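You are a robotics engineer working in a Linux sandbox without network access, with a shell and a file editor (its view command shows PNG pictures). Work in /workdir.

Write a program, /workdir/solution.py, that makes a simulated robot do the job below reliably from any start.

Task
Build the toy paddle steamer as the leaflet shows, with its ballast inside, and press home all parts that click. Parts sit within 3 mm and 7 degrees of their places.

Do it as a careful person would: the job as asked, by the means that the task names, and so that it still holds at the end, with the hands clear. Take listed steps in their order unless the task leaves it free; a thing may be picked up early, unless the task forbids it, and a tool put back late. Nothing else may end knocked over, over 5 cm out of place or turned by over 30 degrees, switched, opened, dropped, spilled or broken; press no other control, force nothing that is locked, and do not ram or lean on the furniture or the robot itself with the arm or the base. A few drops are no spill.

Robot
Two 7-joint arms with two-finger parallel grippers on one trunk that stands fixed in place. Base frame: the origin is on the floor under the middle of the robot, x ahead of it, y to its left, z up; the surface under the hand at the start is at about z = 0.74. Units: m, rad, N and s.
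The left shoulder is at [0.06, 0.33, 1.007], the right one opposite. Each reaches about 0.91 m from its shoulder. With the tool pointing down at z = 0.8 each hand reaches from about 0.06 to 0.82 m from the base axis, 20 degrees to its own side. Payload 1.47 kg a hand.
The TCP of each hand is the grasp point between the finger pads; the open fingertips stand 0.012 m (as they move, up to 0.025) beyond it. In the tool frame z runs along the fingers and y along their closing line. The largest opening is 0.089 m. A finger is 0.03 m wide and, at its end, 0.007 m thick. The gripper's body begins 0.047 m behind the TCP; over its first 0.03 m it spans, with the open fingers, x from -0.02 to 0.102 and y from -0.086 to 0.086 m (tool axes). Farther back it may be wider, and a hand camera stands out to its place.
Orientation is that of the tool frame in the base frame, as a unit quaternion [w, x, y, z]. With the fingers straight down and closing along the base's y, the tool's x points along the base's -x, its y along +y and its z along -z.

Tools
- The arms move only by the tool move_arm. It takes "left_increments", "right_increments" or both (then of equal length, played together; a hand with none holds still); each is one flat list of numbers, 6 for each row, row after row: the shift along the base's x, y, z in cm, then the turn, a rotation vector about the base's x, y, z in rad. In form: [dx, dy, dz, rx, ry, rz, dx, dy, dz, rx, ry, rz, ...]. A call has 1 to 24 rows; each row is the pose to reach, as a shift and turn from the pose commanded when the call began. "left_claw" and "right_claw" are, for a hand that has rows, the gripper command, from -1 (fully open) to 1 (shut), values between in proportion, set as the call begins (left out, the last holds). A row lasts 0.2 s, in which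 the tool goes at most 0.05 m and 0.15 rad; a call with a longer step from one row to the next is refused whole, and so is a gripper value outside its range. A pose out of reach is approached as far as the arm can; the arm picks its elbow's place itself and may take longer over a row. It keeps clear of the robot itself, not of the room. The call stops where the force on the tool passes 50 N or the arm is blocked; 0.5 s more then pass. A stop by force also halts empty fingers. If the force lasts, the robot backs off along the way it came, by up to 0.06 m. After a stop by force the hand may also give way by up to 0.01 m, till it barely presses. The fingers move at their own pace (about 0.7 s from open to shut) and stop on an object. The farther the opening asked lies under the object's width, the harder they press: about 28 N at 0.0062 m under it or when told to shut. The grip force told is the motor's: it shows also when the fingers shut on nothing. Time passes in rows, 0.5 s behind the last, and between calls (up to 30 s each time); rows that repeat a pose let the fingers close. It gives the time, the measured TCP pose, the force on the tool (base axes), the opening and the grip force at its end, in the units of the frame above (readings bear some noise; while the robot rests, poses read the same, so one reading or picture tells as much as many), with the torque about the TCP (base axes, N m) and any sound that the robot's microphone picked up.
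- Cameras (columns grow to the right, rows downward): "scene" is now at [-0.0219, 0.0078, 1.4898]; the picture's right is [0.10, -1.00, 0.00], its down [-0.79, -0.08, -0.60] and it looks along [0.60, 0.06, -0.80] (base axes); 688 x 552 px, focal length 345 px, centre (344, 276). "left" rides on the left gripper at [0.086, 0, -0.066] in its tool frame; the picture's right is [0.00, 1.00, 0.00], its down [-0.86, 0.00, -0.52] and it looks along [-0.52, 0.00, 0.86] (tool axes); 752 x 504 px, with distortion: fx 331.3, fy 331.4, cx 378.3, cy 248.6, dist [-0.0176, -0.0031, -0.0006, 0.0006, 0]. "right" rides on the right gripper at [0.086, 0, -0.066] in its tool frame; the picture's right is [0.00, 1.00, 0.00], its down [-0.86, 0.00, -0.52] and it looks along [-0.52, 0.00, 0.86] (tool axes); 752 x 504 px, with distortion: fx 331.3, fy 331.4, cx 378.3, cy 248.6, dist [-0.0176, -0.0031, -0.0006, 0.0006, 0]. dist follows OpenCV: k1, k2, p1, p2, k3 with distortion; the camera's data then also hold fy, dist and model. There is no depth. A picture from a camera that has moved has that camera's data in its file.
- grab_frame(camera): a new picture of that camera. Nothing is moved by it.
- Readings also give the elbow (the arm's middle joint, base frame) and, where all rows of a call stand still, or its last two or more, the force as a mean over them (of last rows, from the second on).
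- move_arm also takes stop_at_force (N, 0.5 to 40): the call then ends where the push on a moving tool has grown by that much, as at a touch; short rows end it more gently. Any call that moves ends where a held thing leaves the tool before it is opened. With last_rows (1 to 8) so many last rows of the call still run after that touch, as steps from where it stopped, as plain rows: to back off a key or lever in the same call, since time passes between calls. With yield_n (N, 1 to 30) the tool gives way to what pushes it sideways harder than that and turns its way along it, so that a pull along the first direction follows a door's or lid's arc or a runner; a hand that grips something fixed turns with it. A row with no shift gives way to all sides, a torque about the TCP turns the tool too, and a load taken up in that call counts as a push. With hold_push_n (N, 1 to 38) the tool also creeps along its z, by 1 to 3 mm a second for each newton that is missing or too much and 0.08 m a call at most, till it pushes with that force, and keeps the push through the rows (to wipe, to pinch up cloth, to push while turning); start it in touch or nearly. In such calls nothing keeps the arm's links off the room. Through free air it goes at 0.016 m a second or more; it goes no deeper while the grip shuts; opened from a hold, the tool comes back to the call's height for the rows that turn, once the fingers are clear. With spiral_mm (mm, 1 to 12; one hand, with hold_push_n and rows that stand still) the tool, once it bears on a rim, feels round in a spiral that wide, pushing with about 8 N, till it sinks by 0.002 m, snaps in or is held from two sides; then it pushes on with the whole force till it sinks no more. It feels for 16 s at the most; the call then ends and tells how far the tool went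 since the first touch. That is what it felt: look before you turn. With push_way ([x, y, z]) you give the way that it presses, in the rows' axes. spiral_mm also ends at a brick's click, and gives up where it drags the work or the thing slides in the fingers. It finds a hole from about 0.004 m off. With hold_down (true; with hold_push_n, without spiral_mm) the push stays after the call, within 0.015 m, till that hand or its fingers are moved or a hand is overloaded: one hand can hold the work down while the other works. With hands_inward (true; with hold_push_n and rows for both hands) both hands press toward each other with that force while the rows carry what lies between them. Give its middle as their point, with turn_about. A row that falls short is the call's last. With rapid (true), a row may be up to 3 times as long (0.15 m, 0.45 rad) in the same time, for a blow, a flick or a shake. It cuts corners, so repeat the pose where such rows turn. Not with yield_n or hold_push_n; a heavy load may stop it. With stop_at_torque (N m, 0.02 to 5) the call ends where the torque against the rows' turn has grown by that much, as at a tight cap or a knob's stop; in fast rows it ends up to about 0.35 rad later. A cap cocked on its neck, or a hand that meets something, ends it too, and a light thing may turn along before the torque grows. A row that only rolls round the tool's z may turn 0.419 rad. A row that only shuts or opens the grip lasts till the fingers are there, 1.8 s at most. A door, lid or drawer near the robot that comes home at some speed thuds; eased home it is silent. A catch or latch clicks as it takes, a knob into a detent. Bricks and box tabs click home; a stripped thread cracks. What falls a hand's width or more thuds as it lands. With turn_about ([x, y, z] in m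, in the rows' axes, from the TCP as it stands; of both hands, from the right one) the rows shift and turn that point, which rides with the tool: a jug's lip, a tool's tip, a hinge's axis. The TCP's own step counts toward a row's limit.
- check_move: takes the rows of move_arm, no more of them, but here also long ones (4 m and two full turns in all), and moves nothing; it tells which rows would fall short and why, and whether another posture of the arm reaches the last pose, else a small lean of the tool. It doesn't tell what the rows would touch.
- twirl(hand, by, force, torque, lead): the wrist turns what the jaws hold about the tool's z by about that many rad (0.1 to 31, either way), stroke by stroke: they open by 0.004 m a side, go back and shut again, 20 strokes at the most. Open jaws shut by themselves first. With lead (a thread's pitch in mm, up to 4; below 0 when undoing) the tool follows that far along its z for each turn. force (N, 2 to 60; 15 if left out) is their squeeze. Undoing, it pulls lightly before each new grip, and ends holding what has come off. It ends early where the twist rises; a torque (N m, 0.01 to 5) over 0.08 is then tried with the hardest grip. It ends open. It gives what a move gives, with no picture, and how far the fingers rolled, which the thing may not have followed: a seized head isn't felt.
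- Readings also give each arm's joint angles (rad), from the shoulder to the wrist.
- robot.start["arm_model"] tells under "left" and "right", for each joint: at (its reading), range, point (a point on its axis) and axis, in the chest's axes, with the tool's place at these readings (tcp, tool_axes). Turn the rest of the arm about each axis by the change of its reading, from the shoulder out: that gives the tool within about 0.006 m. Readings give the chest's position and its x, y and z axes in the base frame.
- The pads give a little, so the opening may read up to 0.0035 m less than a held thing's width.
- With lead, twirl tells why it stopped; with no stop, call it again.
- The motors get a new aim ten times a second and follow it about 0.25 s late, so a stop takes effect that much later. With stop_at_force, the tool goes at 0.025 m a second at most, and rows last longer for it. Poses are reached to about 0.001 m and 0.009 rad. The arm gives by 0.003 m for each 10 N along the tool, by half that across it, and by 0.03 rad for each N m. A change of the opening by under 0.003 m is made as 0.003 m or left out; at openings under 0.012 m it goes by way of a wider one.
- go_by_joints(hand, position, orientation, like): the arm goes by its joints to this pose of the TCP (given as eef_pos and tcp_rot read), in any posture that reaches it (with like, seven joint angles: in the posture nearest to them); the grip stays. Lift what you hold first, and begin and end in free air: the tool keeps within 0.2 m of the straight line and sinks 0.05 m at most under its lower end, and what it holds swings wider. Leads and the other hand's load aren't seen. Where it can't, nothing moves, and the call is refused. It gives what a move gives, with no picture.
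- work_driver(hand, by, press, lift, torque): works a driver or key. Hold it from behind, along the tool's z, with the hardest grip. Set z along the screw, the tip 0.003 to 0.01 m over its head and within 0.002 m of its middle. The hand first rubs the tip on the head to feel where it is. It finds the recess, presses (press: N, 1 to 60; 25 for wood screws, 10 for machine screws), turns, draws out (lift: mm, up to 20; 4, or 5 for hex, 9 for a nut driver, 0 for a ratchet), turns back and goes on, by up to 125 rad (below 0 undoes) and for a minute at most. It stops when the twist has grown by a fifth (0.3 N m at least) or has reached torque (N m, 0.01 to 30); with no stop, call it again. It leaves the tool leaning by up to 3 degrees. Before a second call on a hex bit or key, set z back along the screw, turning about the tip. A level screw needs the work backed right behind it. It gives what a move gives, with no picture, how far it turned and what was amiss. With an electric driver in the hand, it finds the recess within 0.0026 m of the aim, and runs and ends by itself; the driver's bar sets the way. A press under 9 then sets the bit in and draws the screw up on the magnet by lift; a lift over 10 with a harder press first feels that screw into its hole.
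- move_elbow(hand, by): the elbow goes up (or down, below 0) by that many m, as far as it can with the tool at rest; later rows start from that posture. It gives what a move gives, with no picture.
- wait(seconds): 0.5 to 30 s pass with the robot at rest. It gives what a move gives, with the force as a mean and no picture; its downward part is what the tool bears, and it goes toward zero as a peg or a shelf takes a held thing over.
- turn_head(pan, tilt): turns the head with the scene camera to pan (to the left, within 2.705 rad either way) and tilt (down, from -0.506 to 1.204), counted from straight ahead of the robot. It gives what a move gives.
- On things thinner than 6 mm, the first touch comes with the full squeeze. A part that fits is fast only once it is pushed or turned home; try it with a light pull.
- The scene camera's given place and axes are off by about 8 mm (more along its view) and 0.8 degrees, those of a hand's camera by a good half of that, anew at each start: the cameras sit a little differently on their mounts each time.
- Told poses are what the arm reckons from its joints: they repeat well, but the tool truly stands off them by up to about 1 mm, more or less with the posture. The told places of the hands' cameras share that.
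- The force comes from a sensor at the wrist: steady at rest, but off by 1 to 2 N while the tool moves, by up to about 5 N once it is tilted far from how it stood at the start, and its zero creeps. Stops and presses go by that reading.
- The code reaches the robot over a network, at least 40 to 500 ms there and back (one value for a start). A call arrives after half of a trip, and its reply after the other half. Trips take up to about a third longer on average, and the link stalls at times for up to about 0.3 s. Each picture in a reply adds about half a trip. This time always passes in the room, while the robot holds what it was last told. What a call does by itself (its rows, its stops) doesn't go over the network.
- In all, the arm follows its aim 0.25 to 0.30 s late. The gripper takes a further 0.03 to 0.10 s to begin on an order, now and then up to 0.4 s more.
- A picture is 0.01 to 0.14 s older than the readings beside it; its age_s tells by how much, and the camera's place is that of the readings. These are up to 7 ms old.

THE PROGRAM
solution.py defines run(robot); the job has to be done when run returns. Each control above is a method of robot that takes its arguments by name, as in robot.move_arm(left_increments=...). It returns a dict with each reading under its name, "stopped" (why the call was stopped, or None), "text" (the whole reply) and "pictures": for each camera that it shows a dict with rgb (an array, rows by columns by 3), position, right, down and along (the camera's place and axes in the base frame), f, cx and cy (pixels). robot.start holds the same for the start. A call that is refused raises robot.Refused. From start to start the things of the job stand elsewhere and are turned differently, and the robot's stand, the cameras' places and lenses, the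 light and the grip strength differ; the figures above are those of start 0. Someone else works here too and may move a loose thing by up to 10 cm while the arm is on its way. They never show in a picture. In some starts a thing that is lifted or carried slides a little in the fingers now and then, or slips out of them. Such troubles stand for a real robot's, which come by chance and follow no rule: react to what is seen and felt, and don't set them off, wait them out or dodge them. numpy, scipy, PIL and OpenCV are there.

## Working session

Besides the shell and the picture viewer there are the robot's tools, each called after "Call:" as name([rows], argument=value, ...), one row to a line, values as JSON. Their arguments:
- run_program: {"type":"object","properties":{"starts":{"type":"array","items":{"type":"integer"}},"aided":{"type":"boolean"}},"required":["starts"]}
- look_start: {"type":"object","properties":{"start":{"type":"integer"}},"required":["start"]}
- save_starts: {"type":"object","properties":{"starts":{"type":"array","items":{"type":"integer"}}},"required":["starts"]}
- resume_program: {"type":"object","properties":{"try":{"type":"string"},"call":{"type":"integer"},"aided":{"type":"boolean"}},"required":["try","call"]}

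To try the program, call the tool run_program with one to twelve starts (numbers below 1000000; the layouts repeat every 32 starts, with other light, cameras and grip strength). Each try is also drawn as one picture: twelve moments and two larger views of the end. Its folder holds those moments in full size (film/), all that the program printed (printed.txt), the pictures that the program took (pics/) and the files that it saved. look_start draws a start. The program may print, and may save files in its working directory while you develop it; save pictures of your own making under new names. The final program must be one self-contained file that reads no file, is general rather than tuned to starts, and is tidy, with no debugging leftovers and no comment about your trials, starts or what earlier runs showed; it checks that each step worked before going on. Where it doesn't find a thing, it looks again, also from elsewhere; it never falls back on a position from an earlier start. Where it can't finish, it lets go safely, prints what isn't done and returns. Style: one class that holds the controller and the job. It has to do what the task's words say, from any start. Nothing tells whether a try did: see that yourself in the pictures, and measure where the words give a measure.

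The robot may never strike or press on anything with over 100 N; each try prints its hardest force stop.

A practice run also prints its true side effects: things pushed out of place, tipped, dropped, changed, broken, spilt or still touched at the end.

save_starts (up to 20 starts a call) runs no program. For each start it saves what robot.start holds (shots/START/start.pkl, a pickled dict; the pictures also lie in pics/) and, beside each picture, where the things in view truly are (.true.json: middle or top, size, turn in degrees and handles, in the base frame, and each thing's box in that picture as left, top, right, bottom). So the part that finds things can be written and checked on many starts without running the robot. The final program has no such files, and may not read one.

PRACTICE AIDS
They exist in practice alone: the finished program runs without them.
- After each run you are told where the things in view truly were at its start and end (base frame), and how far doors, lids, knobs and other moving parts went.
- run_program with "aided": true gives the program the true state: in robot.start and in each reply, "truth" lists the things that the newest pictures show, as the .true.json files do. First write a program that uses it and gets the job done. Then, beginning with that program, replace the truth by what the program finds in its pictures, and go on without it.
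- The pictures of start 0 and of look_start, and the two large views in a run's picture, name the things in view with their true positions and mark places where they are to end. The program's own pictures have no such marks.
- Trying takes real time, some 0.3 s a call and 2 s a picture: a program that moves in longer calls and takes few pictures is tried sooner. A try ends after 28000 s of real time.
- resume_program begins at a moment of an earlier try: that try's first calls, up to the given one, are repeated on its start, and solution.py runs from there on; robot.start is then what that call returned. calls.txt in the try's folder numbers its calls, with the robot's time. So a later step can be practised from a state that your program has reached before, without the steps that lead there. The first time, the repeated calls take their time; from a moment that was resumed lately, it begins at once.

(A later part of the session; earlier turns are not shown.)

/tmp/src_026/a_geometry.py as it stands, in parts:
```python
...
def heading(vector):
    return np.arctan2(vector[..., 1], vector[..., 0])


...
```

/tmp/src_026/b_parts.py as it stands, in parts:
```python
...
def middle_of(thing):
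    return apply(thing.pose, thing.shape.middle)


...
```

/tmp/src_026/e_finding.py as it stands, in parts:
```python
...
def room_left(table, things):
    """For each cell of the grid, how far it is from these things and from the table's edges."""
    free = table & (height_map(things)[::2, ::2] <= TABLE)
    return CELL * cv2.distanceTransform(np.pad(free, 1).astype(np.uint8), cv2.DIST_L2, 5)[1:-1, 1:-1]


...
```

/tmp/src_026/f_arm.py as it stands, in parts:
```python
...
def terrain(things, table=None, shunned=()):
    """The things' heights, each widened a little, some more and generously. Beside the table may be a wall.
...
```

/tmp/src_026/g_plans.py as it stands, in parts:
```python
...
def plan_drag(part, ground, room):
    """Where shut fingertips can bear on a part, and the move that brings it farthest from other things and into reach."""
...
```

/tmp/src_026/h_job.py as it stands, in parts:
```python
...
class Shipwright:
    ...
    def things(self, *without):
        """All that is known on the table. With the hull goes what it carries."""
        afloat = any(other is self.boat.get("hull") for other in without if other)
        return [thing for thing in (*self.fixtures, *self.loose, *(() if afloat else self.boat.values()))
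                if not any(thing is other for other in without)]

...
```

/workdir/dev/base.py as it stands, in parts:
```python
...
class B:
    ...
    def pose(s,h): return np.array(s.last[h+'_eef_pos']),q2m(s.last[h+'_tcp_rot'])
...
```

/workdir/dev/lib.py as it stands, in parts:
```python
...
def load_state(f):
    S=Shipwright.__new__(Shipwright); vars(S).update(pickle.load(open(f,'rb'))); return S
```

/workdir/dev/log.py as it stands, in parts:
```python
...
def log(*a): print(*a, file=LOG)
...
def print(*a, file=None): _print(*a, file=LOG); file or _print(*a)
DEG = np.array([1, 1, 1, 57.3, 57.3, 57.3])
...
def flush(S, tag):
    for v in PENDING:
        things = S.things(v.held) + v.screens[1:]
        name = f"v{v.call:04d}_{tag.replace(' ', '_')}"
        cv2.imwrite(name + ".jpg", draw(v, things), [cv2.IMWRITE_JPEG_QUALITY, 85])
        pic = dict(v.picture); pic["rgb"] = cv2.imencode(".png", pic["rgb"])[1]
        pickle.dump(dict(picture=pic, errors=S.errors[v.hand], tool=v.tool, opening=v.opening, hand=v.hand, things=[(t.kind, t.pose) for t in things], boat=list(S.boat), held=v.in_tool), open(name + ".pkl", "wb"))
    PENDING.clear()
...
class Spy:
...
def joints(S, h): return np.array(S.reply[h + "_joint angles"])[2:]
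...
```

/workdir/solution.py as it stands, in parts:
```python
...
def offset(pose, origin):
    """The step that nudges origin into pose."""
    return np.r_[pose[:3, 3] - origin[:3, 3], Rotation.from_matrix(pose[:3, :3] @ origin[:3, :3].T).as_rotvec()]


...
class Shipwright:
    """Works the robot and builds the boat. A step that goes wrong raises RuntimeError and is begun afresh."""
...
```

```bash
cd /workdir; tail -n +1 runs/026_start9/log.txt | cut -c1-220 | tail -70
```

```text
  sits paddle wheel 1 [ -0.2  -0.4   0.5 -11.1   0.6  -0. ] 0.87 other 0.38 [ 2.3 -0.3  4.6  0.6  1.   0.1]
== [104] deck -> main deck left cost 2.5 w40 tilt 0/0 at [671. 182.] clock 277.0 real 574
  picked [-0.7  0.3 -0. ] score 0.87 open 0.0 [ 0.4  1.6 -0.3  0.9  0.1]
  HELD [0.3 0.7 1.5 0.  0.  0.1] 0.61 other 0.70 [-0.1  0.8  2.2 -0.  -0.2  0.1]
  boat [ 0.6  1.1 -0.1 -0.  -0.  -0. ] 0.92
  [120] F4 stop [ 0.1  0.3  1.6  0.3 -0.   0. ] f [ 0.1 -0.2  1. ] open 0.0 [ 0.6  1.2 -0.5  1.1 -0.8]
      [123] move_arm  snap
  push grip CLICK 4/0@1.5 10/4@1.8 12/2@0.5 0/1@0.6
== [126] cabin -> long cabin left cost 1.6 w47.2 tilt 0/0 at [543. 465.] clock 317.2 real 619
  picked [ 0.5 -0.1 -0. ] score 0.98 open -0.4 [ 0.2  2.1 -0.1  0.7  0.9]
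  held [ 0.3  0.4 -0.8 -0.   0.1  0.3] 0.93 other 0.94 [ 0.4  0.4 -0.9 -0.   0.1  0.3]
  boat [ 0.2  0.1  0.4  0.1 -0.1 -0.2] 0.82
  [142] F4 stop [ 0.4 -0.3  1.9  0.3  0.   0. ] f [ 0.4 -0.1  0.6] open -0.4 [ 0.7  1.3 -0.6  1.1 -0.7]
  push grip none 5/2@1.7 10/3@1.6 13/1@1.6 19/4@1.5 22/4@1.4 24/2@1.2 25/1@1.0 26/1@0.9 2/1@1.8
== [153] press long cabin
  boat [ 1.2 -1.5  0.8  0.1 -0.1 -0.1] 0.7
  sits long cabin 1 [-0.3 -0.1  0.4 -0.1  0.1 -0.1] 1.00 other 1.00 [-0.3 -0.2  0.5 -0.2  0.1 -0.1]
      [166] move_arm  snap
  push TIPS CLICK 5/1@-0.4 9/4@-0.5 13/4@-0.6 18/4@-0.7 22/3@-0.8 25/3@-0.8 30/5@-1.0 32/4@-1.9 3/1@-1.1
== [168] sun deck -> sun deck left cost 2.3 w54 tilt 10/10 at [764. 375.] clock 390.2 real 706
  picked [ 0.2 -0.2 -0.1] score 0.81 open 0.0 [ 0.2  1.3 -0.3  0.8  0.6]
  held [-0.2  0.6 -0.1 -0.1 -0.   0.3] 0.65 other 0.63 [-0.3  0.6  0.2 -0.1 -0.1  0.3]
  boat [ 0.2  0.3 -1.  -0.1  0.1 -0.1] 0.83
  [183] F4 stop [ 0.2 -0.3  0.4  0.1 -0.1 -0.1] f [0.4 0.5 0.9] open 0.0 [ 0.8  1.4 -0.5  1.  -0.8]
      [190] move_arm  snap
  push grip CLICK 4/2@0.3 9/2@0.2 13/4@0.1 18/4@0.0 22/3@-0.2 24/1@-0.5 25/3@-1.6 1/1@-1.5
== [193] funnel -> (90, 0) right cost 4.6 w21.1 tilt 0/0 at [ 637. -272.] clock 436.4 real 787
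  picked [-1.1  1.7 -1.1] score 0.88 open -0.3 [ 0.1  1.7 -0.1  0.8  0.4]
  held [ 0.3 -0.2 -0.  -0.   0.   0.1] 0.82 other 0.81 [ 0.1 -0.2  0.1 -0.   0.   0.1]
  [206] F3 stop [ 0.2 -0.1  3.   0.2 -0.1 -0.3] f [0.5 0.7 0.2] open -0.3 [ 0.5  1.8 -0.4  0.8 -0.4]
== [208] funnel -> aft funnel left cost 2.9 w21.1 tilt 10/80 at [425. 100.] clock 488.2 real 840
  picked [-1.5  0.2 -0.2] score 0.95 open -0.7 [ 0.4  2.3 -0.4  0.7 -0.7]
  held [ 0.3  0.6 -0.2  0.  -0.3  0.1] 0.93 other 0.93 [ 0.5  0.6 -0.3  0.  -0.2  0.1]
  boat [ 0.1  0.1 -0.4  0.1  0.  -0. ] 0.79
  [224] F4 stop [-0.  -0.6 10.3  0.  -0.3  0.2] f [-1.   0.9 -0.8] open -0.7 [ 0.8  1.3  0.7  1.2 -2.1]
  push grip none -1/1@2.3 -1/1@-1.2 2/1@-3.4 0/1@-3.3
      [230] move_arm  snap
  push grip CLICK 4/1@0.7 9/5@-0.2 0/0@-0.0
== [233] funnel -> (90, 0) right cost 9.3 w21.1 tilt 16/16 at [ 828. -337.] clock 545.6 real 912
  picked [-0.   0.6 -0.2] score 0.96 open -0.7 [ 0.3  1.  -0.2  0.8 -1.6]
      [244] move_arm stopped in row 4 (right hand): the held thing left the tool 
Setback: the funnel has slipped out of the fingers.
  boat [-0.1  0.   0.  -0.1  0.  -0.1] 0.77
  recognised; adrift False missing {'funnel': 1}
  examine funnel at [ 846. -406.  750.] found 0.91 at [ 846. -406.  750.] rest (90, 0) perched False
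  things wheelhouse:0.78 roof:0.77 ring:0.86 lamp:0.87 mast:0.57 band:0.73 band:0.80 barrel:0.74 barrel:0.75 funnel:0.91 missing {} hull [600.1 -85.3] -95 reach [616.4]
Setback: the funnel cannot be gripped where it lies.
  boat [0. 0. 0. 0. 0. 0.] None
  recognised; adrift False missing {'funnel': 1}
  examine funnel at [ 847. -406.  750.] found 0.91 at [ 847. -406.  750.] rest (90, 0) perched False
  things wheelhouse:0.78 roof:0.77 ring:0.88 lamp:0.87 mast:0.70 band:0.73 band:0.81 barrel:0.74 barrel:0.75 funnel:0.91 missing {} hull [600.1 -85.3] -95 reach [616.4]
Setback: the funnel cannot be gripped where it lies.
  boat [0. 0. 0. 0. 0. 0.] None
  recognised; adrift False missing {'funnel': 1}
  examine funnel at [ 847. -406.  750.] found 0.94 at [ 847. -406.  750.] rest (90, 0) perched False
  things wheelhouse:0.78 roof:0.77 ring:0.89 lamp:0.87 mast:0.64 band:0.73 band:0.83 barrel:0.74 barrel:0.75 funnel:0.94 missing {} hull [600.1 -85.3] -95 reach [616.4]
Setback: the funnel cannot be gripped where it lies.
  boat [0. 0. 0. 0. 0. 0.] None
  recognised; adrift False missing {'funnel': 1}
  examine funnel at [ 847. -406.  750.] found 0.89 at [ 847. -406.  750.] rest (90, 0) perched False
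  things wheelhouse:0.78 roof:0.77 ring:0.88 lamp:0.87 mast:0.62 band:0.73 band:0.84 barrel:0.74 barrel:0.75 funnel:0.89 missing {} hull [600.1 -85.3] -95 reach [616.4]
Setback: the funnel cannot be gripped where it lies.
  boat [0. 0. 0. 0. 0. 0.] None
  recognised; adrift False missing {'funnel': 1}
  examine funnel at [ 847. -406.  750.] found 0.90 at [ 847. -406.  750.] rest (90, 0) perched False
  things wheelhouse:0.78 roof:0.77 ring:0.91 lamp:0.87 mast:0.67 band:0.73 band:0.83 barrel:0.74 barrel:0.75 funnel:0.90 missing {} hull [600.1 -85.3] -95 reach [616.4]
      [371] astray right [ 0.9 -0.6  1.8 -0.  -0.2  0.1] [-0.1  1.2 -0.1  0.7  0.1  0.9  1.3]
Setback: the funnel cannot be gripped where it lies.
Not done: the fore funnel is not fitted; the aft band is not fitted; the fore band is not fitted; the wheelhouse is not fitted; the roof is not fitted; the life ring is not fitted; the port barrel is not fitted; the star
end 378 955.5 1241 done 7 fast 4
```

```bash
cd /workdir; cat dev/an.py; python dev/an.py 026 | cut -c1-200 | head -150
```

```text
import sys,re,glob
for d in sorted(sum((glob.glob(f'/workdir/runs/{a}*') for a in sys.argv[1:]),[]),key=lambda d:(d[:17],int(d.split('start')[1]))):
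    L=open(d+'/log.txt').read().split('\n'); head=''; shown=None
    print('#####',d.split('/')[-1],L[-2][:60])
    for i,l in enumerate(L):
        if l.startswith('=='): head=re.sub(r' clock.*','',l); continue
        bad=any(k in l for k in('####','Setback','NOT SITTING','examine','Traceback','Error','REFUSED','While letting','Not done','TURNED','TIPS none','thud','fall short','blocked'))
        if 'stopped' in l and 'spiral' not in l and 'held thing' not in l: bad=True
        m=re.search(r'F2 (stop|free) \[\s*(\S+)\s+(\S+)\s+(\S+)',l)
        if m and float(m[4])>3: bad=True; l=l[:70]
        if l.startswith('  things') and 'missing {}' not in l: bad=True; l=l[l.index('missing'):]
        m=re.search(r'sits (.*?) \d \[.*?\] (\S+) other (\S+)',l)
        if m and max(float(m[2]),float(m[3]))<0.55: bad=True
        m=re.match(r'  boat .* (\S+)$',l)
        if m and (m[1]=='None' or float(m[1])<0.58): bad=True
        if bad:
            if shown!=head: print(head[:75]); shown=head
            print('   ',re.sub(r' +',' ',l)[:170])
##### 026_start2 end 546 1126.6 1527 done 17 fast 10
== [190] funnel -> fore funnel left cost 4.6 w21.1 tilt 20/70 at [784.  56.
    Setback: the funnel has slipped out of the fingers.
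     examine funnel at [784. 52. 750.] found 0.93 at [784. 52. 750.] rest (90, 0) perched False
== [217] funnel -> fore funnel left cost 4.7 w21.1 tilt 60/30 at [784.  52.
     [225] move_arm stopped in row 6 (left hand): the arm was blocked (forearm on something outside) 
    Setback: the fingers met something over the funnel.
     examine funnel at [784. 52. 750.] found 0.93 at [784. 52. 750.] rest (90, 0) perched False
##### 026_start9 end 378 955.5 1241 done 7 fast 4

     examine barrel at [720. -80. 748.] found 0.80 at [719. -80. 749.] rest (90, 0) perched False
== [233] funnel -> (90, 0) right cost 9.3 w21.1 tilt 16/16 at [ 828. -337.]
    Setback: the funnel has slipped out of the fingers.
     examine funnel at [ 846. -406. 750.] found 0.91 at [ 846. -406. 750.] rest (90, 0) perched False
    Setback: the funnel cannot be gripped where it lies.
     boat [0. 0. 0. 0. 0. 0.] None
     examine funnel at [ 847. -406. 750.] found 0.91 at [ 847. -406. 750.] rest (90, 0) perched False
    Setback: the funnel cannot be gripped where it lies.
     boat [0. 0. 0. 0. 0. 0.] None
     examine funnel at [ 847. -406. 750.] found 0.94 at [ 847. -406. 750.] rest (90, 0) perched False
    Setback: the funnel cannot be gripped where it lies.
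     boat [0. 0. 0. 0. 0. 0.] None
     examine funnel at [ 847. -406. 750.] found 0.89 at [ 847. -406. 750.] rest (90, 0) perched False
    Setback: the funnel cannot be gripped where it lies.
     boat [0. 0. 0. 0. 0. 0.] None
     examine funnel at [ 847. -406. 750.] found 0.90 at [ 847. -406. 750.] rest (90, 0) perched False
    Setback: the funnel cannot be gripped where it lies.
    Not done: the fore funnel is not fitted; the aft band is not fitted; the fore band is not fitted; the wheelhouse is not fitted; the roof is not fitted; the life ring is n
##### 026_start10 end 575 1242.9 1714 done 17 fast 10
== [77] wheel -> paddle wheel left cost 1.4 w27.6 tilt 20/25 at [388. 362.]
    Setback: the wheel is not where it was.
     examine wheel at [388. 307. 762.] found 0.77 at [388. 308. 762.] rest (0, 0) perched False
##### 026_start12 end 573 1091.2 1516 done 17 fast 10
== [103] deck -> main deck left cost 4.1 w40 tilt 10/10 at [804. 329.]
    Setback: the deck has slipped out of the fingers.
     examine deck at [756. 252. 753.] found 0.82 at [756. 252. 753.] rest (0, 0) perched False
##### 026_start35 end 540 1026.5 1453 done 17 fast 10
##### 026_start36 end 693 1780.6 2064 done 17 fast 10
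== [195] funnel -> fore funnel left cost 4.4 w21.1 tilt 20/70 at [695. 145.
     [205] move_arm stopped in row 8 (left hand): the held thing left the tool thud
    Setback: the funnel has slipped out of the fingers.
     examine funnel at [714. 261. 750.] found 0.90 at [714. 260. 750.] rest (90, 0) perched False
== [449] barrel -> port barrel right cost 1.6 w18 tilt 30/30 at [695.   6.]
    Setback: the barrel is not where it was.
     examine barrel at [658. -58. 751.] found 0.63 at [658. -58. 751.] rest (0, 0) perched False
== [517] barrel -> port barrel right cost 6.8 w18 tilt 60/30 at [695.  10.]
    Setback: the barrel has slipped out of the fingers.
     examine barrel at [752. -83. 749.] found 0.68 at [753. -82. 749.] rest (90, 0) perched False
    Setback: the barrel cannot be gripped where it lies.
     examine barrel at [739. -80. 749.] found 0.76 at [739. -80. 749.] rest (90, 0) perched False
##### 026_start66 end 722 1558.8 1813 done 17 fast 10

    #### harness ballast (0, 90) True
== [47] ballast -> (0, 90) right cost 6.3 w50 tilt 60/30 at [472. 231.]
    Setback: HARNESS odd ballast.
     examine ballast at [ 605. -215. 750.] found 0.77 at [ 605. -215. 750.] rest (0, 90) perched False
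== [143] deck -> main deck left cost 3.3 w40 tilt 0/0 at [753. 209.]
    #### harness cabin (90, 0) True
== [167] cabin -> (90, 0) left cost 3.2 w47.2 tilt 40/50 at [583. 530.]
    #### harness cabin (0, 90) True
== [182] cabin -> (0, 90) right cost 3.7 w30 tilt 30/60 at [ 605. -215.]
    Setback: HARNESS odd cabin.
     examine cabin at [515. 326. 764.] found 0.86 at [516. 326. 764.] rest (0, 90) perched False
== [326] funnel -> fore funnel left cost 4.6 w21.1 tilt 20/70 at [785.  54.
    #### harness band (90, 0) False
== [424] press wheelhouse
    #### harness roof (110, 0) False
== [543] barrel -> port barrel right cost 2.2 w18 tilt 30/30 at [ 556. -127
    #### harness mast (90, 0) True
== [570] mast -> (90, 0) left cost 5.8 w12.4 tilt 80/10 at [ 551. -288.]
    Setback: HARNESS odd mast.
     examine mast at [397. 189. 784.] None
     examine mast at [ 525. -559. 760.] None
     examine mast at [469. 55. 748.] found 0.80 at [470. 54. 746.] rest (90, 0) perched False
== [623] mast -> mast left cost 5.0 w12.4 tilt 10/80 at [470.  54.]
    Setback: the mast is not where it was.
     examine mast at [397. 188. 784.] None
     examine mast at [ 524. -559. 760.] None
     examine mast at [521. 47. 748.] found 0.82 at [521. 46. 746.] rest (90, 0) perched False
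##### 026_start74 end 721 1671.6 1934 done 11 fast 6
== [123] press main deck
    #### harness cabin (90, 0) True
== [137] cabin -> (90, 0) left cost 3.4 w47.2 tilt 30/60 at [510. 319.]
    #### harness cabin (180, 0) True
== [152] cabin -> (180, 0) right cost 4.8 w47.2 tilt 50/40 at [ 560. -260.]
    Setback: HARNESS odd cabin.
     examine cabin at [695. 9. 755.] found 0.88 at [695. 9. 755.] rest (0, 0) perched False
== [380] band -> fore band right cost 2.9 w23.6 tilt 40/40 at [ 519. -347.]
    #### harness wheelhouse (0, 90) True
== [409] wheelhouse -> (0, 90) right cost 3.6 w30 tilt 40/50 at [ 499. -189
    Setback: HARNESS odd wheelhouse.
     examine wheelhouse at [695. 53. 758.] found 0.80 at [695. 53. 758.] rest (0, 90) perched False
== [489] press wheelhouse
    #### harness roof (110, 0) True
== [506] roof -> (110, 0) left cost 5.8 w42 tilt 40/70 at [527.  29.]
    Setback: HARNESS odd roof.
     examine roof at [ 541. -184. 748.] found 0.82 at [ 541. -184. 748.] rest (180, 0) perched False
== [559] roof -> roof left cost 2.1 w42 tilt 10/10 at [436.  94.]
     [581] F2 stop [-2.3 -2.3 9.6 0.1 -0.4 0.1] f [0.9 0.6 0.4] open 0
     [598] F2 stop [-3.2 -2.5 10. 0. -1.1 -0.3] f [1.5 0.9 0.7] open 0
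== [606] press roof
     boat [0. 0. 0. 0. 0. 0.] 0.28
     NOT SITTING roof 1 [-0.1 -0.5 -0.2 0. 0. -0.1] 0.39 other 0.65 [-2.7 -0.4 3.1 -0.7 -0.6 -0.1]
     NOT SITTING roof 3 [-0.3 0.6 0.8 -0.3 0.1 -0.2] 0.30 other 0.41 [-0.7 -1.9 3.6 -4.6 1.1 -0.5]
    Setback: the roof is not in its seat.
     examine roof at [596. 180. 844.] found 0.92 at [598. 178. 845.] rest (1, -13) perched True
    Setback: the roof cannot be gripped where it lies.
     examine roof at [596. 180. 844.] found 0.88 at [598. 178. 845.] rest (1, -13) perched True
    Setback: the roof cannot be gripped where it lies.
     examine roof at [596. 180. 844.] found 0.91 at [598. 178. 845.] rest (1, -13) perched True
    Setback: the roof cannot be gripped where it lies.
     examine roof at [597. 181. 844.] found 0.91 at [598. 179. 845.] rest (2, -13) perched True
    Setback: the roof cannot be gripped where it lies.
    Not done: the roof is not fitted; the life ring is not fitted; the port barrel is not fitted; the starboard barrel is not fitted; the mast is not fitted; the mast lamp is
```

```bash
cd /workdir; sed -n 240,290p runs/026_start9/calls.txt | tr '\n' ';'; ls runs/026_start9/ | tail -40; cat > /tmp/t.py <<'E'
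exec(open('/workdir/dev/lib.py').read())
import glob
for f in sorted(glob.glob('/workdir/runs/026_start9/state*.pkl'))[-5:]:
    S=load_state(f)
    part=[p for p in S.loose if p.kind=='funnel'][0]
    print(f[-12:],middle_of(part).round(1),np.degrees(heading(part.pose[:3,2])))
    others=S.things(part)
    way=plan_drag(part, terrain(others, S.table, S.shunned), room_left(S.table, others)); print(way and (way.hand,way.cost,way.move,way.pose[:3,3],way.pose[:3,2],way.pose[:3,1]))
E
python /tmp/t.py
```

```text
240 571.3 s move_arm;241 573.9 s move_arm;242 575.3 s move_arm;243 577.1 s move_arm;244 578.8 s move_arm;245 580.1 s move_arm;246 583.1 s move_arm;247 587.9 s move_arm;248 589.7 s move_arm;249 594.0 s move_arm;250 594.2 s grab_frame;251 597.9 s move_arm;252 598.2 s grab_frame;253 601.8 s move_arm;254 602.0 s grab_frame;255 608.0 s move_arm;256 609.4 s go_by_joints;257 613.6 s move_arm;258 613.9 s grab_frame;259 617.5 s move_arm;260 617.8 s grab_frame;261 621.4 s move_arm;262 621.7 s grab_frame;263 636.5 s move_arm;264 637.9 s go_by_joints;265 639.7 s move_arm;266 644.0 s move_arm;267 645.1 s move_arm;268 648.2 s move_arm;269 651.0 s move_arm;270 654.0 s move_arm;271 655.6 s move_arm;272 657.8 s move_arm;273 661.7 s move_arm;274 663.5 s move_arm;275 667.6 s move_arm;276 667.9 s grab_frame;277 671.5 s move_arm;278 671.7 s grab_frame;279 675.4 s move_arm;280 675.6 s grab_frame;281 681.5 s move_arm;282 682.9 s go_by_joints;283 687.1 s move_arm;284 687.4 s grab_frame;285 691.1 s move_arm;286 691.3 s grab_frame;287 695.0 s move_arm;288 695.2 s grab_frame;289 710.4 s move_arm;290 711.7 s go_by_joints;v0286_examine_funnel.jpg
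v0286_examine_funnel.pkl
v0288_examine_funnel.jpg
v0288_examine_funnel.pkl
v0302_recognise.jpg
v0302_recognise.pkl
v0304_recognise.jpg
v0304_recognise.pkl
v0306_recognise.jpg
v0306_recognise.pkl
v0310_examine_funnel.jpg
v0310_examine_funnel.pkl
v0312_examine_funnel.jpg
v0312_examine_funnel.pkl
v0314_examine_funnel.jpg
v0314_examine_funnel.pkl
v0328_recognise.jpg
v0328_recognise.pkl
v0330_recognise.jpg
v0330_recognise.pkl
v0332_recognise.jpg
v0332_recognise.pkl
v0336_examine_funnel.jpg
v0336_examine_funnel.pkl
v0338_examine_funnel.jpg
v0338_examine_funnel.pkl
v0340_examine_funnel.jpg
v0340_examine_funnel.pkl
v0354_recognise.jpg
v0354_recognise.pkl
v0356_recognise.jpg
v0356_recognise.pkl
v0358_recognise.jpg
v0358_recognise.pkl
v0362_examine_funnel.jpg
v0362_examine_funnel.pkl
v0364_examine_funnel.jpg
v0364_examine_funnel.pkl
v0366_examine_funnel.jpg
v0366_examine_funnel.pkl
tate0262.pkl [ 846.1 -405.7  750.2] -103.63724730492548
('right', np.float64(3.9732427736571743), array([-15.56,  23.28,   0.  ]), array([ 842.07, -407.79,  786.84]), array([ 0.29, -0.03, -0.96]), array([-0.94, -0.17, -0.29]))
tate0288.pkl [ 846.9 -405.9  750.2] -103.69260719798731
('right', np.float64(4.356788665098826), array([-15.56,  23.28,   0.  ]), array([ 843.33, -402.22,  785.72]), array([ 0.29, -0.03, -0.96]), array([ 0.95, -0.09,  0.3 ]))
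tate0314.pkl [ 846.8 -406.   750.2] -103.74499726872564
('right', np.float64(5.030235888145476), array([-15.56,  23.28,   0.  ]), array([ 842.8 , -408.12,  786.84]), array([ 0.29, -0.03, -0.96]), array([-0.94, -0.17, -0.29]))
tate0340.pkl [ 847.  -406.   750.2] -103.78891175677335
('right', np.float64(5.361261763054452), array([-15.56,  23.28,   0.  ]), array([ 843.38, -402.36,  785.72]), array([ 0.29, -0.03, -0.96]), array([ 0.95, -0.09,  0.3 ]))
tate0366.pkl [ 846.9 -405.8  750.2] -104.02471320979777
('right', np.float64(6.035172921249016), array([-15.56,  23.28,   0.  ]), array([ 842.89, -407.91,  786.84]), array([ 0.29, -0.03, -0.96]), array([-0.94, -0.17, -0.29]))
```

View /workdir/runs/026_start9/film.png

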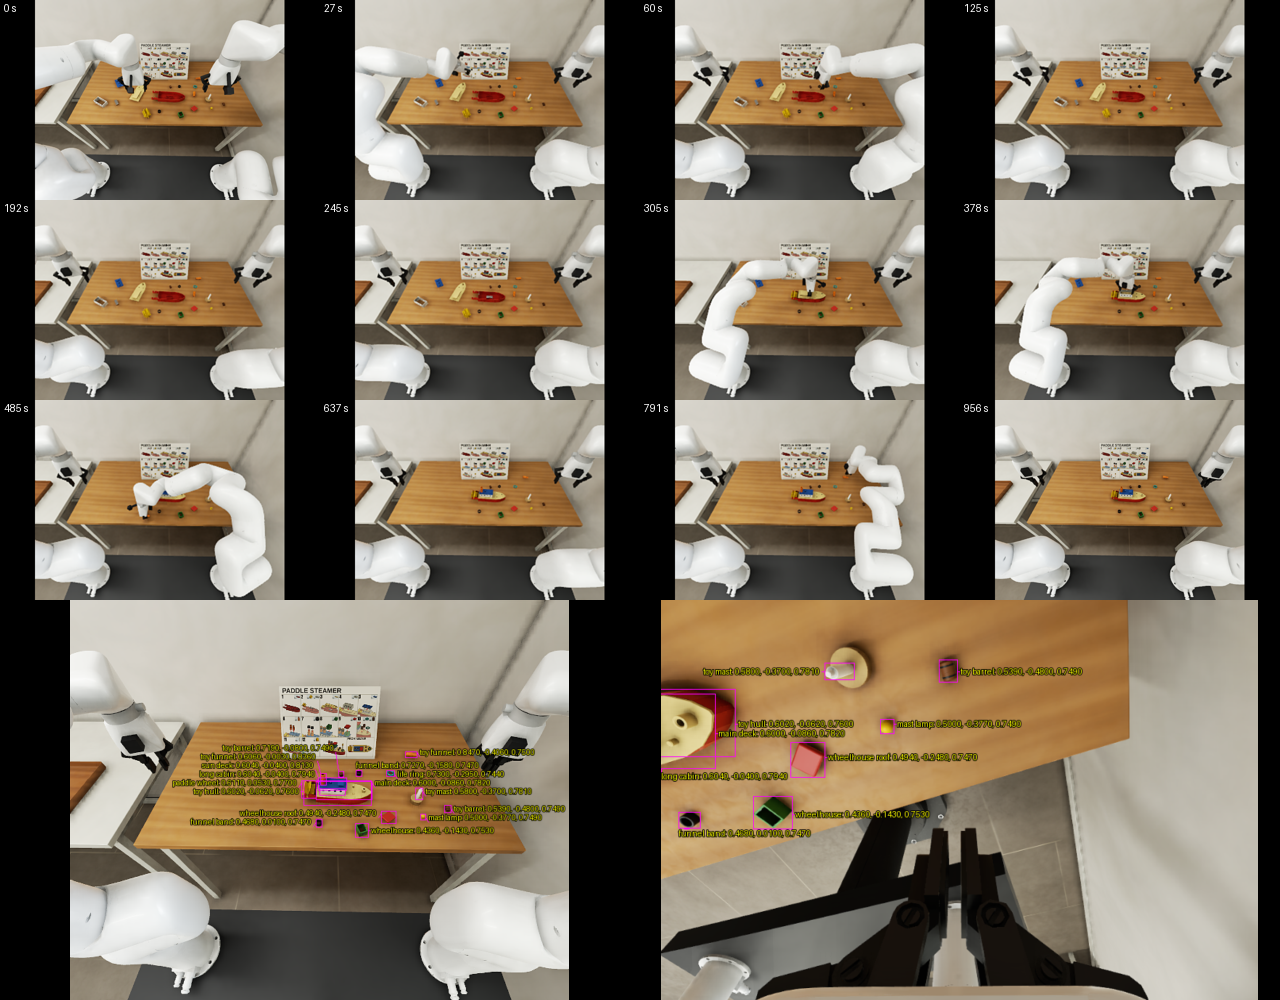

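```bash
cd /workdir; cat src/b_parts.py src/c_hand.py
```

```text
# ---------------------------------------------------------------- the kit
# Each part's frame has its origin under its middle, z up and x toward the bow, as it sits in the boat.

def boat_outline():
    port = [(-106, 40), (29, 40), (64, 33), (90, 19), (105.8, 3)]
    return np.array([(x, -y) for x, y in port] + port[::-1])


def hull_pieces():
    arm = np.array([(-153.8, 16.5), (-106, 16.5), (-106, 34), (-124, 40), (-133.3, 40), (-136.3, 36.2),
                    (-136.3, 26.7), (-143.7, 26.7), (-143.7, 36.2), (-146.7, 40), (-153.8, 40)])
    bearer = rim(arm, 3, 1) + rim(arm, -3, -1) + solid(np.r_[arm[:2], [(-106, 26.7), (-153.8, 26.7)]], -3, 3)
    bearer += solid(np.r_[[(-106, 26.7)], arm[2:7]], -3, 3) + solid(np.r_[arm[7:], [(-153.8, 26.7)]], -3, 3)
    bearer += edge((-153.8, 40, -3), (-153.8, 40, 3), -EX, EY) + edge((-153.8, 16.5, -3), (-153.8, 16.5, 3), -EX, -EY)
    return (walls(boat_outline(), 3.1, 0, 35, ends=(1,)) + rim(boat_outline(), 0, -1) + solid(boat_outline(), 0, 3)
            + walls(rectangle(57.1, 27.1, -16), 3, 3, 10, ends=(1,))
            + moved(shift(y=34) @ spin(EX, PI / 2), bearer) + moved(shift(y=-34) @ spin(EX, PI / 2), bearer))


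def deck_pieces():
    peg = rod(3.9, 10, 19.2, top=0.9)
    return (block(boat_outline(), 7, 10, 0.5) + solid(inset(boat_outline(), 3.6), 0, 7)
            + block(rectangle(89, 40, -46.2), 10, 22, 0.9, ends=(1,))
            + moved(shift(36, 18), peg) + moved(shift(36, -18), peg)
            + moved(shift(75.8), rod(8.5, 10, 26, top=0.6) + bore(3.5, 26, 1)))


def sun_deck_pieces():
    peg = rod(4.8, 12, 24.2, top=0.9)
    return (block(rectangle(104, 54), 8, 12, 1.2) + block(rectangle(89, 40), 0, 8, 0.9, ends=(-1,))
            + block(rectangle(23, 29, 31), 12, 20, 1.2, ends=(1,)) + moved(shift(-37), peg) + moved(shift(-8), peg))


def wheel_pieces():
    paddle = block(rectangle(19, 3, 15.5), -27, 27, 0.5)
    return moved(spin(EX, PI / 2), sum((moved(spin(EZ, k * PI / 3), paddle) for k in range(6)), [])
                 + rod(3, -41, 41, 0.6, 0.6) + rod(7.4, -29.2, 29.2, 0.6, 0.6))


def house_pieces(length, width, height, wall, portholes):
    pane = line_round(4.6, width / 2 + 0.3, 0, 1)
    panes = sum((moved(shift(x, 0, 0.6 * height) @ spin(EX, side * PI / 2), pane) for x in portholes for side in (1, -1)), [])
    return walls(rectangle(length, width), wall, 0, height, 0.4) + panes


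def barrel_pieces():
    hoops = sum((line_round(9.2, z, 1, 0) for z in (3.8, 6, 16, 18.2)), [])
    return rod(9, 0, 22, 1.8, 1.8) + bore(4, 0, -1) + hoops + line_round(7.9, 0, 0, -1) + line_round(7.9, 22, 0, 1)


def ring_pieces():
    section = [(10.3, 0), (15.3, 0), (16.35, 1.2), (16.55, 4.9), (13.6, 8), (11.3, 8), (9, 5.1), (9.1, 1.2)]
    creases = line_round(16.55, 4.9, 1, 0) + line_round(9, 5.1, -1, 0)
    return lathe([(*corner, 0) for corner in section], hollow=True) + creases


def leaflet_pieces():
    """The leaning sheet, as steps that enclose it with some room at the sides."""
    return sum((solid(rectangle(10, 450, x + 5), 0, 1.6 * (x + 10)) for x in range(0, 160, 10)), [])


SHAPES = {name: shape(pieces) for name, pieces in {
    "hull": hull_pieces(),
    "wheel": wheel_pieces(),
    "ballast": block(rectangle(50, 20), 0, 16, 1.3) + rim(rectangle(49.8, 19.8), 15.5, 1),
    "deck": deck_pieces(),
    "cabin": house_pieces(96.1, 47.1, 30, 3.1, (-33, -11, 11, 33)),
    "sun deck": sun_deck_pieces(),
    "funnel": rod(10.55, 0, 26.1, 0.8, 0.8) + rod(8.1, 26.1, 46, top=1.9) + bore(4.8, 0, -1) + bore(5.3, 46, 1),
    "band": lathe([(8.5, 0, 0.7), (11.8, 0, 1), (11.8, 14, 1), (8.5, 14, 0.7)], hollow=True),
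    "wheelhouse": house_pieces(30, 36, 26, 3, (0,)),
    "roof": block(rectangle(36, 42), 6, 15, 3.2) + block(rectangle(23, 29), 0, 6, 0.9, ends=(-1,)),
    "ring": ring_pieces(),
    "barrel": barrel_pieces(),
    "mast": rod(3.2, 0, 15.5, foot=0.8) + rod(6.2, 15.5, 63.5, 0.6, 0.6) + rod(3.1, 63.5, 74, top=0.8),
    "lamp": rod(8, 0, 18, 1.5, 7.3),
    "holder": rod(22, 0, 17.5, 0.6, 0.6),
    "leaflet": leaflet_pieces(),
}.items()}


def portholes(places, width, height):
    return [(shift(x, side * width / 2, 0.6 * height + 1.8) @ spin(EX, -side * PI / 2), 9 * np.array([EX, -EX]))
            for x in places for side in (1, -1)]


# Dark marks that tell which end of a part is its foot: a pose that faces outward, and plain points beside it.
MARKS = {"barrel": [(spin(EX, PI), 6 * circle(12))], "wheelhouse": portholes([0], 36, 26),
         "cabin": portholes([-33, -11, 11, 33], 47.1, 30)}

TABLE = 740.0
ROUND = 24
# Ways to rest: pitch and roll in degrees.
UPRIGHT, LYING, ON_SIDE, OVERTURNED, SEATED = (0, 0), (90, 0), (0, 90), (180, 0), None
# The slants from which a part falls upright when it is let go.
LEANS = {"barrel": [(20, 0)], "band": [(20, 0)], "lamp": [(20, 0)], "ring": [(70, 0)], "roof": [(70, 0)],
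         "sun deck": [(70, 0), (-70, 0)]}
# How far over the table the small flat parts must be let go at that slant, for the fingers to clear it.
FALLS = {"ring": 22, "roof": 21}


def faces(axis, width, across, heights, floor=-5.0, sunk=0.0, origin=np.eye(4), penalty=0.0):
    """Two opposite faces to grip: the closing axis, their distance and their extent, all from origin.
    The fingers must stay over floor, and sunk higher yet in the part's seat."""
    points = [a * abs(np.cross(axis, EZ)) + z * EZ
              for a in np.arange(across[0], across[1] + 0.1, 4) for z in np.arange(heights[0], heights[1] + 0.1)]
    square = frame(rotation=origin[:3, :3] @ np.c_[np.cross(EZ, axis), axis, -EZ])
    return Record(axis=square[:3, 1], square=square, width=width, points=apply(origin, points), floor=floor, sunk=sunk,
                  penalty=penalty)


def kind_of_part(count, tint, folds, rests, *pairs):
    """How many there are, their colour, their symmetry about z, their ways to rest and their faces to grip."""
    return Record(count=count, tint=tint, folds=folds, rests=rests, pairs=pairs)


# In the order of the search: where two kinds share a colour, the larger comes first.
KINDS = {
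    "hull": kind_of_part(1, "red", 1, [UPRIGHT], faces(EY, 80, (-20, 12), (14, 34))),
    "deck": kind_of_part(1, "cream", 1, [UPRIGHT], faces(EY, 40, (-34, -2), (11, 21), 10),
                         faces(EX, 17, (0, 0), (12, 25), 10, 99, shift(75.8), 3)),
    "sun deck": kind_of_part(1, "blue", 1, [UPRIGHT, OVERTURNED], faces(EY, 54, (-16, 16), (9, 11), 0),
                             faces(EX, 23, (-12, 12), (13, 19), 12, 99, shift(31), 2)),
    "wheel": kind_of_part(1, "yellow", 2, [UPRIGHT], faces(EY, 54, (-12, 12), (14, 21), 12.3),
                          faces(EX, 27.6, (-16, 16), (20, 21), 4)),
    "cabin": kind_of_part(1, "pale", 2, [UPRIGHT, OVERTURNED, ON_SIDE, LYING], faces(EY, 47.2, (-16, 16), (12, 29), 0),
                          faces(EY, 30, (-12, 12), (21, 23), origin=shift(z=15) @ spin(EX, -PI / 2), penalty=1)),
    "wheelhouse": kind_of_part(1, "green", 2, [UPRIGHT, OVERTURNED, ON_SIDE, LYING],
                               faces(EY, 36, (-14, 14), (10, 25), 0), faces(EX, 30, (-16, 16), (10, 25), 0)),
    "roof": kind_of_part(1, "red", 2, [UPRIGHT, OVERTURNED], faces(EY, 42, (-16, 16), (9, 12), 0),
                         faces(EX, 36, (-16, 16), (9, 12), 0), faces(EY, 42, (0, 0), (9, 12), 0, penalty=2)),
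    "ring": kind_of_part(1, "teal", ROUND, [UPRIGHT, OVERTURNED], faces(EY, 33, (0, 0), (3, 5), 0)),
    "lamp": kind_of_part(1, "yellow", ROUND, [UPRIGHT, LYING], faces(EY, 16, (0, 0), (2, 11))),
    "funnel": kind_of_part(2, "orange", ROUND, [LYING, UPRIGHT, OVERTURNED], faces(EY, 21.1, (0, 0), (2, 25), 0)),
    "mast": kind_of_part(1, "pale", ROUND, [UPRIGHT, LYING], faces(EY, 12.4, (0, 0), (40, 63), 16),
                         faces(EY, 12.4, (0, 0), (52, 56), 16, penalty=2)),
    "ballast": kind_of_part(1, "pale", 2, [UPRIGHT, ON_SIDE], faces(EY, 20, (-16, 16), (8, 15), 0, 7),
                            faces(EX, 50, (-8, 8), (8, 15), 0, 7)),
    "band": kind_of_part(2, "black", ROUND, [UPRIGHT, LYING], faces(EY, 23.6, (0, 0), (2, 13))),
    "barrel": kind_of_part(2, "brown", ROUND, [LYING, UPRIGHT, OVERTURNED], faces(EY, 18, (0, 0), (2, 20), 0)),
}
HOLDER_FLOOR = 4.0


def new_thing(kind, pose, body=None, perched=False):
    """A thing in the room. One that is perched leans or lies on another, not flat on the table."""
    return Record(kind=kind, shape=body or SHAPES[kind], pose=pose, perched=perched, doubtful=False)


def middle_of(thing):
    return apply(thing.pose, thing.shape.middle)


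def surface(solids, spacing):
    """Points all over the solids' faces."""
    points = []
    for corners in solids:
        for a, b, c in corners[ConvexHull(corners).simplices]:
            count = int(max(norm(b - a), norm(c - a), norm(c - b)) / spacing) + 1
            u, v = np.array(np.triu_indices(count + 1))[..., None] / count
            points.append(a + u * (b - a) + (1 - v) * (c - a))
    points = np.vstack(points)
    return points[np.unique((1.5 * points / spacing).round(), axis=0, return_index=True)[1]]


@cache
def part_points(kind):
    return surface(SHAPES[kind].solids, 8)


def folds(kind, pose):
    """In how many turns about the vertical the part looks the same."""
    return KINDS[kind].folds if abs(pose[2, 2]) > 0.97 else 1


def likenesses(kind, pose):
    count = folds(kind, pose)
    return np.array([pose @ spin(EZ, 2 * PI * k / count) for k in range(count)])


def in_holder(kind, pose):
    return kind == "mast" and pose[2, 2] > 0.9


def settled(kind, pose):
    """The pose at the height where the part rests."""
    level = TABLE + HOLDER_FLOOR * in_holder(kind, pose)
    return shift(z=level - apply(pose, SHAPES[kind].corners)[:, 2].min()) @ pose


def tipped(rest):
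    return spin(EY, rad(rest[0])) @ spin(EX, rad(rest[1]))


def fall(kind, rest):
    return FALLS.get(kind, 0) if rest in LEANS.get(kind, []) else 0


def resting(kind, rest):
    """The pose of a part that rests or is let go this way, with its middle over the origin."""
    return shift(z=fall(kind, rest)) @ settled(kind, tipped(rest) @ shift(*-SHAPES[kind].middle))


def released(kind, pose, rest):
    """Where a part comes to rest that is let go in this pose. One that leans falls upright about its lowest corner."""
    corner = SHAPES[kind].corners[apply(pose, SHAPES[kind].corners)[:, 2].argmin()]
    return settled(kind, pose if rest in KINDS[kind].rests else pose @ shift(*corner) @ inv(tipped(rest)) @ shift(*-corner))


def rest_of(part):
    """The way that the part rests: one of the usual ones, or else its own pitch and roll."""
    up = part.pose[2, :3]
    usual = max(KINDS[part.kind].rests, key=lambda rest: tipped(rest)[2, :3] @ up)
    if tipped(usual)[2, :3] @ up > 0.995:
        return usual
    if abs(up[1]) < 0.02:
        return round(np.degrees(np.arctan2(-up[0], up[2]))), 0
    return round(np.degrees(np.arcsin(-up[0]))), round(np.degrees(np.arctan2(up[1], up[2])))


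def plainest(kind, pose):
    """Of the poses in which the part looks the same, the one that is nearest to a usual way to rest."""
    if KINDS[kind].folds == ROUND:
        pose = pose @ spin(EZ, heading(-pose[2]))
    middle = shift(*SHAPES[kind].middle)
    turns = [spin(EZ, PI * k) for k in range(2 if KINDS[kind].folds == 2 else 1)]
    if kind == "wheel":
        turns = [spin(EY, PI * k / 3) for k in range(6)]
    if kind in ("ballast", "band"):
        turns += [turn @ spin(EY, PI) for turn in turns]
    ups = np.array([tipped(rest)[2, :3] for rest in KINDS[kind].rests])
    return max((pose @ middle @ turn @ inv(middle) for turn in turns), key=lambda pose: (ups @ pose[2, :3]).max())


# ---------------------------------------------------------------- the gripper, in its tool frame

FULL_OPENING = 89.0
CAMERA_PLACE, CAMERA_WAY = np.array([86.0, 0, -66]), np.array([-0.5175, 0, 0.8556])


def tip_depth(opening):
    """How far the fingertips stand beyond the TCP; the fingers swing on links."""
    return np.sqrt(55 ** 2 - (opening / 2 - 9) ** 2) - 29.9


def box(x, y, z):
    return [np.array([(a, b, c) for a in x for b in y for c in z], float)]


def finger_pieces(opening):
    y, z = opening / 2, tip_depth(opening)
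    knuckle = [(y + 2, z - 40), (y + 16, z - 40), (y + 33, z - 59), (y + 2, z - 75)]
    link = [(y + 25, z - 58), (y + 51 - 0.22 * y, z - 60 - 0.3 * y), (y + 51 - 0.22 * y, z - 85), (y + 2, z - 85)]
    finger = box((-15.5, 15.5), (y, y + 7), (z - 41, z)) + box((-9, 9), (y + 7, y + 13), (z - 41, z - 10))
    finger += [np.array([(x, *point) for x in (-half, half) for point in section])
               for half, section in ((15, knuckle), (7, link))]
    return finger + moved(spin(EZ, PI), finger)


def body_pieces():
    palm = np.r_[box((-27, 27), (-52, 52), (-47,))[0], box((-39, 39), (-52, 52), (-160,))[0]]
    stalk = np.r_[box((30,), (-6, 6), (-130, -114))[0], box((82,), (-6, 6), (-98, -84))[0]]
    camera = np.array([(x, y, z) for y in (-16, 16) for x, z in ((70, -74), (95, -59), (110, -85), (88, -102))])
    return [palm, stalk, camera] + box((-59, -30), (-19, 19), (-122, -80)) + box((-42, 42), (-58, 58), (-300, -160))
```

```bash
cd /workdir; cat > dev/x.py <<'E'
# usage: x.py run state 'code' -> solution.py that loads the state and runs the code verbosely
import sys,pickle,glob,base64,zlib
run,call,code=sys.argv[1:4]
blob=base64.b64encode(zlib.compress(open(f'/workdir/runs/{run}/state{int(call):04d}.pkl','rb').read())).decode()
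src=''.join(open(f).read() for f in sorted(glob.glob('/workdir/src/*.py')))+open('/workdir/dev/log.py').read()
src+=f'''
import base64, zlib
def run(robot):
    S = Shipwright(Spy(robot)); S.robot.n = {int(call)}
    state = pickle.loads(zlib.decompress(base64.b64decode({blob!r})))
    vars(S).update({{k: v for k, v in state.items() if k not in ("tool", "opening", "force", "joints")}})
    def verbose():
        f = S.follow
        def g(hand, poses, *a, **k):
            r = f(hand, poses, *a, **k); log("   ", S.robot.n, hand, len(poses), r, S.tool[hand][:3, 3].round(1), offset(S.tool[hand], poses[-1]) * DEG, S.force[hand], S.joints[hand], round(S.opening[hand], 1)); return r
        S.follow = g
    try: exec({code!r}, {{**globals(), **locals()}})
    except Exception: log(traceback.format_exc())
    flush(S, "last")
'''
open('/workdir/solution.py','w').write(src)
E
python dev/x.py 026_start9 262 'verbose(); S.drag([p for p in S.loose if p.kind=="funnel"][0])'; ls -la solution.py
```

```text
-rw-r--r-- 1 agent agent 324704 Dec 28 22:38 solution.py
```

Call:
resume_program(try="026_start9", call=262, aided=true)

```text
start 9: the program ran to its end; ended at 645 s after 10 calls; force stops 0; side effects: none; picture: runs/027_start9/film.png
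truly, at the start (base frame, m): toy hull middle [0.6, -0.059, 0.76], turned -93.0 degrees; ballast block middle [0.544, 0.345, 0.748], turned 31.0 degrees; paddle wheel middle [0.442, 0.102, 0.762], turned -67.0 degrees; funnel band middle [0.727, -0.158, 0.747], turned -169.0 degrees; funnel band middle [0.468, 0.01, 0.747], turned 178.0 degrees; toy mast middle [0.58, -0.37, 0.781], turned -94.0 degrees; life ring middle [0.73, -0.295, 0.744], turned 15.0 degrees; main deck middle [0.669, 0.183, 0.753], turned -17.0 degrees; long cabin middle [0.542, 0.465, 0.755], turned -120.0 degrees; sun deck middle [0.763, 0.375, 0.752], turned 28.0 degrees; wheelhouse middle [0.436, -0.143, 0.753], turned -71.0 degrees; wheelhouse roof middle [0.494, -0.248, 0.747], turned 38.0 degrees; toy funnel middle [0.637, -0.27, 0.75], turned 168.0 degrees; toy barrel middle [0.539, -0.48, 0.749], turned -4.0 degrees; toy funnel middle [0.829, -0.337, 0.75], turned 96.0 degrees; toy barrel middle [0.719, -0.08, 0.749], turned 13.0 degrees
truly, at the end (base frame, m): toy hull middle [0.602, -0.062, 0.76], turned -94.0 degrees; ballast block middle [0.602, -0.07, 0.752], turned 86.0 degrees; paddle wheel middle [0.611, 0.053, 0.77], turned -94.0 degrees; funnel band middle [0.727, -0.158, 0.747], turned -169.0 degrees; funnel band middle [0.468, 0.01, 0.747], turned 178.0 degrees; toy mast middle [0.58, -0.37, 0.781], turned -94.0 degrees; life ring middle [0.73, -0.295, 0.744], turned 15.0 degrees; main deck middle [0.6, -0.086, 0.782], turned -94.0 degrees; long cabin middle [0.604, -0.04, 0.794], turned 86.0 degrees; sun deck middle [0.604, -0.04, 0.813], turned -94.0 degrees; wheelhouse middle [0.436, -0.143, 0.753], turned -71.0 degrees; wheelhouse roof middle [0.494, -0.248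, 0.747], turned 38.0 degrees; toy funnel middle [0.606, -0.003, 0.836], turned 85.0 degrees; toy barrel middle [0.539, -0.48, 0.749], turned -4.0 degrees; toy funnel middle [0.853, -0.408, 0.75], turned 166.0 degrees; toy barrel middle [0.719, -0.08, 0.749], turned 13.0 degrees
```

```bash
cd /workdir; cat runs/027*/log.txt | cut -c1-200
```

```text
    263 right 14 True [ 479.7 -469.9 1029.8] [-0.3  0.1 -0.2  0.1  0.1 -0.2] [0.2 0.5 0.2] [ 0.  -0.1 -0.3  2.  -0.   1.3  0. ] 88.8
    265 right 2 True [ 480.5 -470.  1029.5] [1.1 0.1 0.3 0.  0.  0. ] [-0.1  0.3  0.5] [-0.3 -0.1 -0.   2.   0.   1.3  0. ] 0.0
    266 right 16 True [ 842.2 -407.8  806.8] [ 0.1 -0.  -0.  -0.2  0.1  0.4] [-0.2  0.1  0.6] [-0.1  1.2 -0.1  0.7  0.1  0.9  1.3] 0.0
      [267] astray right [ 1.3  0.8  2.8 -0.1 -0.1 -0.1] [-0.1  1.2 -0.1  0.7  0.1  0.9  1.3]
    267 right 1 False [ 843.4 -407.   793.6] [ 1.3  0.8  2.8 -0.1 -0.1 -0.1] [0.4 0.3 1.2] [-0.1  1.2 -0.1  0.7  0.1  0.9  1.3] 0.0
      [268] astray right [-0.6 -0.1 -1.9 -0.1  0.1 -0.1] [-0.1  1.2 -0.1  0.7  0.1  0.9  1.3]
    268 right 1 False [ 841.5 -407.9  788.9] [-0.6 -0.1 -1.9 -0.1  0.1 -0.1] [0.7 0.3 0.5] [-0.1  1.2 -0.1  0.7  0.1  0.9  1.3] 0.0
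    269 right 1 True [ 842.1 -408.2  790.1] [ 0.  -0.4 -0.7 -0.1  0.1 -0.1] [0.3 0.3 0.3] [-0.1  1.2 -0.1  0.7  0.1  0.9  1.3] 0.0
    270 right 10 True [ 842.1 -408.   783.2] [ 0.  -0.2  0.4 -0.1  0.1 -0.1] [0.3 0.6 2. ] [-0.1  1.2 -0.1  0.7  0.1  0.9  1.3] 0.0
    271 right 10 True [ 826.6 -385.   782.1] [ 0.1 -0.3 -0.1  0.   0.  -0. ] [0.2 0.2 0.3] [-0.   1.1 -0.1  1.   0.1  0.8  1.3] 0.0
    272 right 11 True [ 826.4 -384.7  822.2] [-0.2  0.1  0.   0.   0.  -0. ] [0.1 0.1 0.5] [-0.   1.  -0.1  1.   0.1  0.8  1.3] 0.0
Traceback (most recent call last):
  File "solution.py", line 2199, in run
    try: exec('verbose(); S.drag([p for p in S.loose if p.kind=="funnel"][0])', {**globals(), **locals()})
         ~~~~^^^^^^^^^^^^^^^^^^^^^^^^^^^^^^^^^^^^^^^^^^^^^^^^^^^^^^^^^^^^^^^^^^^^^^^^^^^^^^^^^^^^^^^^^^^^^
  File "<string>", line 1, in <module>
  File "solution.py", line 1838, in drag
    self.give_up_on(part, f"the {part.kind} cannot be gripped where it lies")
    ~~~~~~~~~~~~~~~^^^^^^^^^^^^^^^^^^^^^^^^^^^^^^^^^^^^^^^^^^^^^^^^^^^^^^^^^^
  File "solution.py", line 1779, in give_up_on
    raise RuntimeError(reason)
RuntimeError: the funnel cannot be gripped where it lies
```

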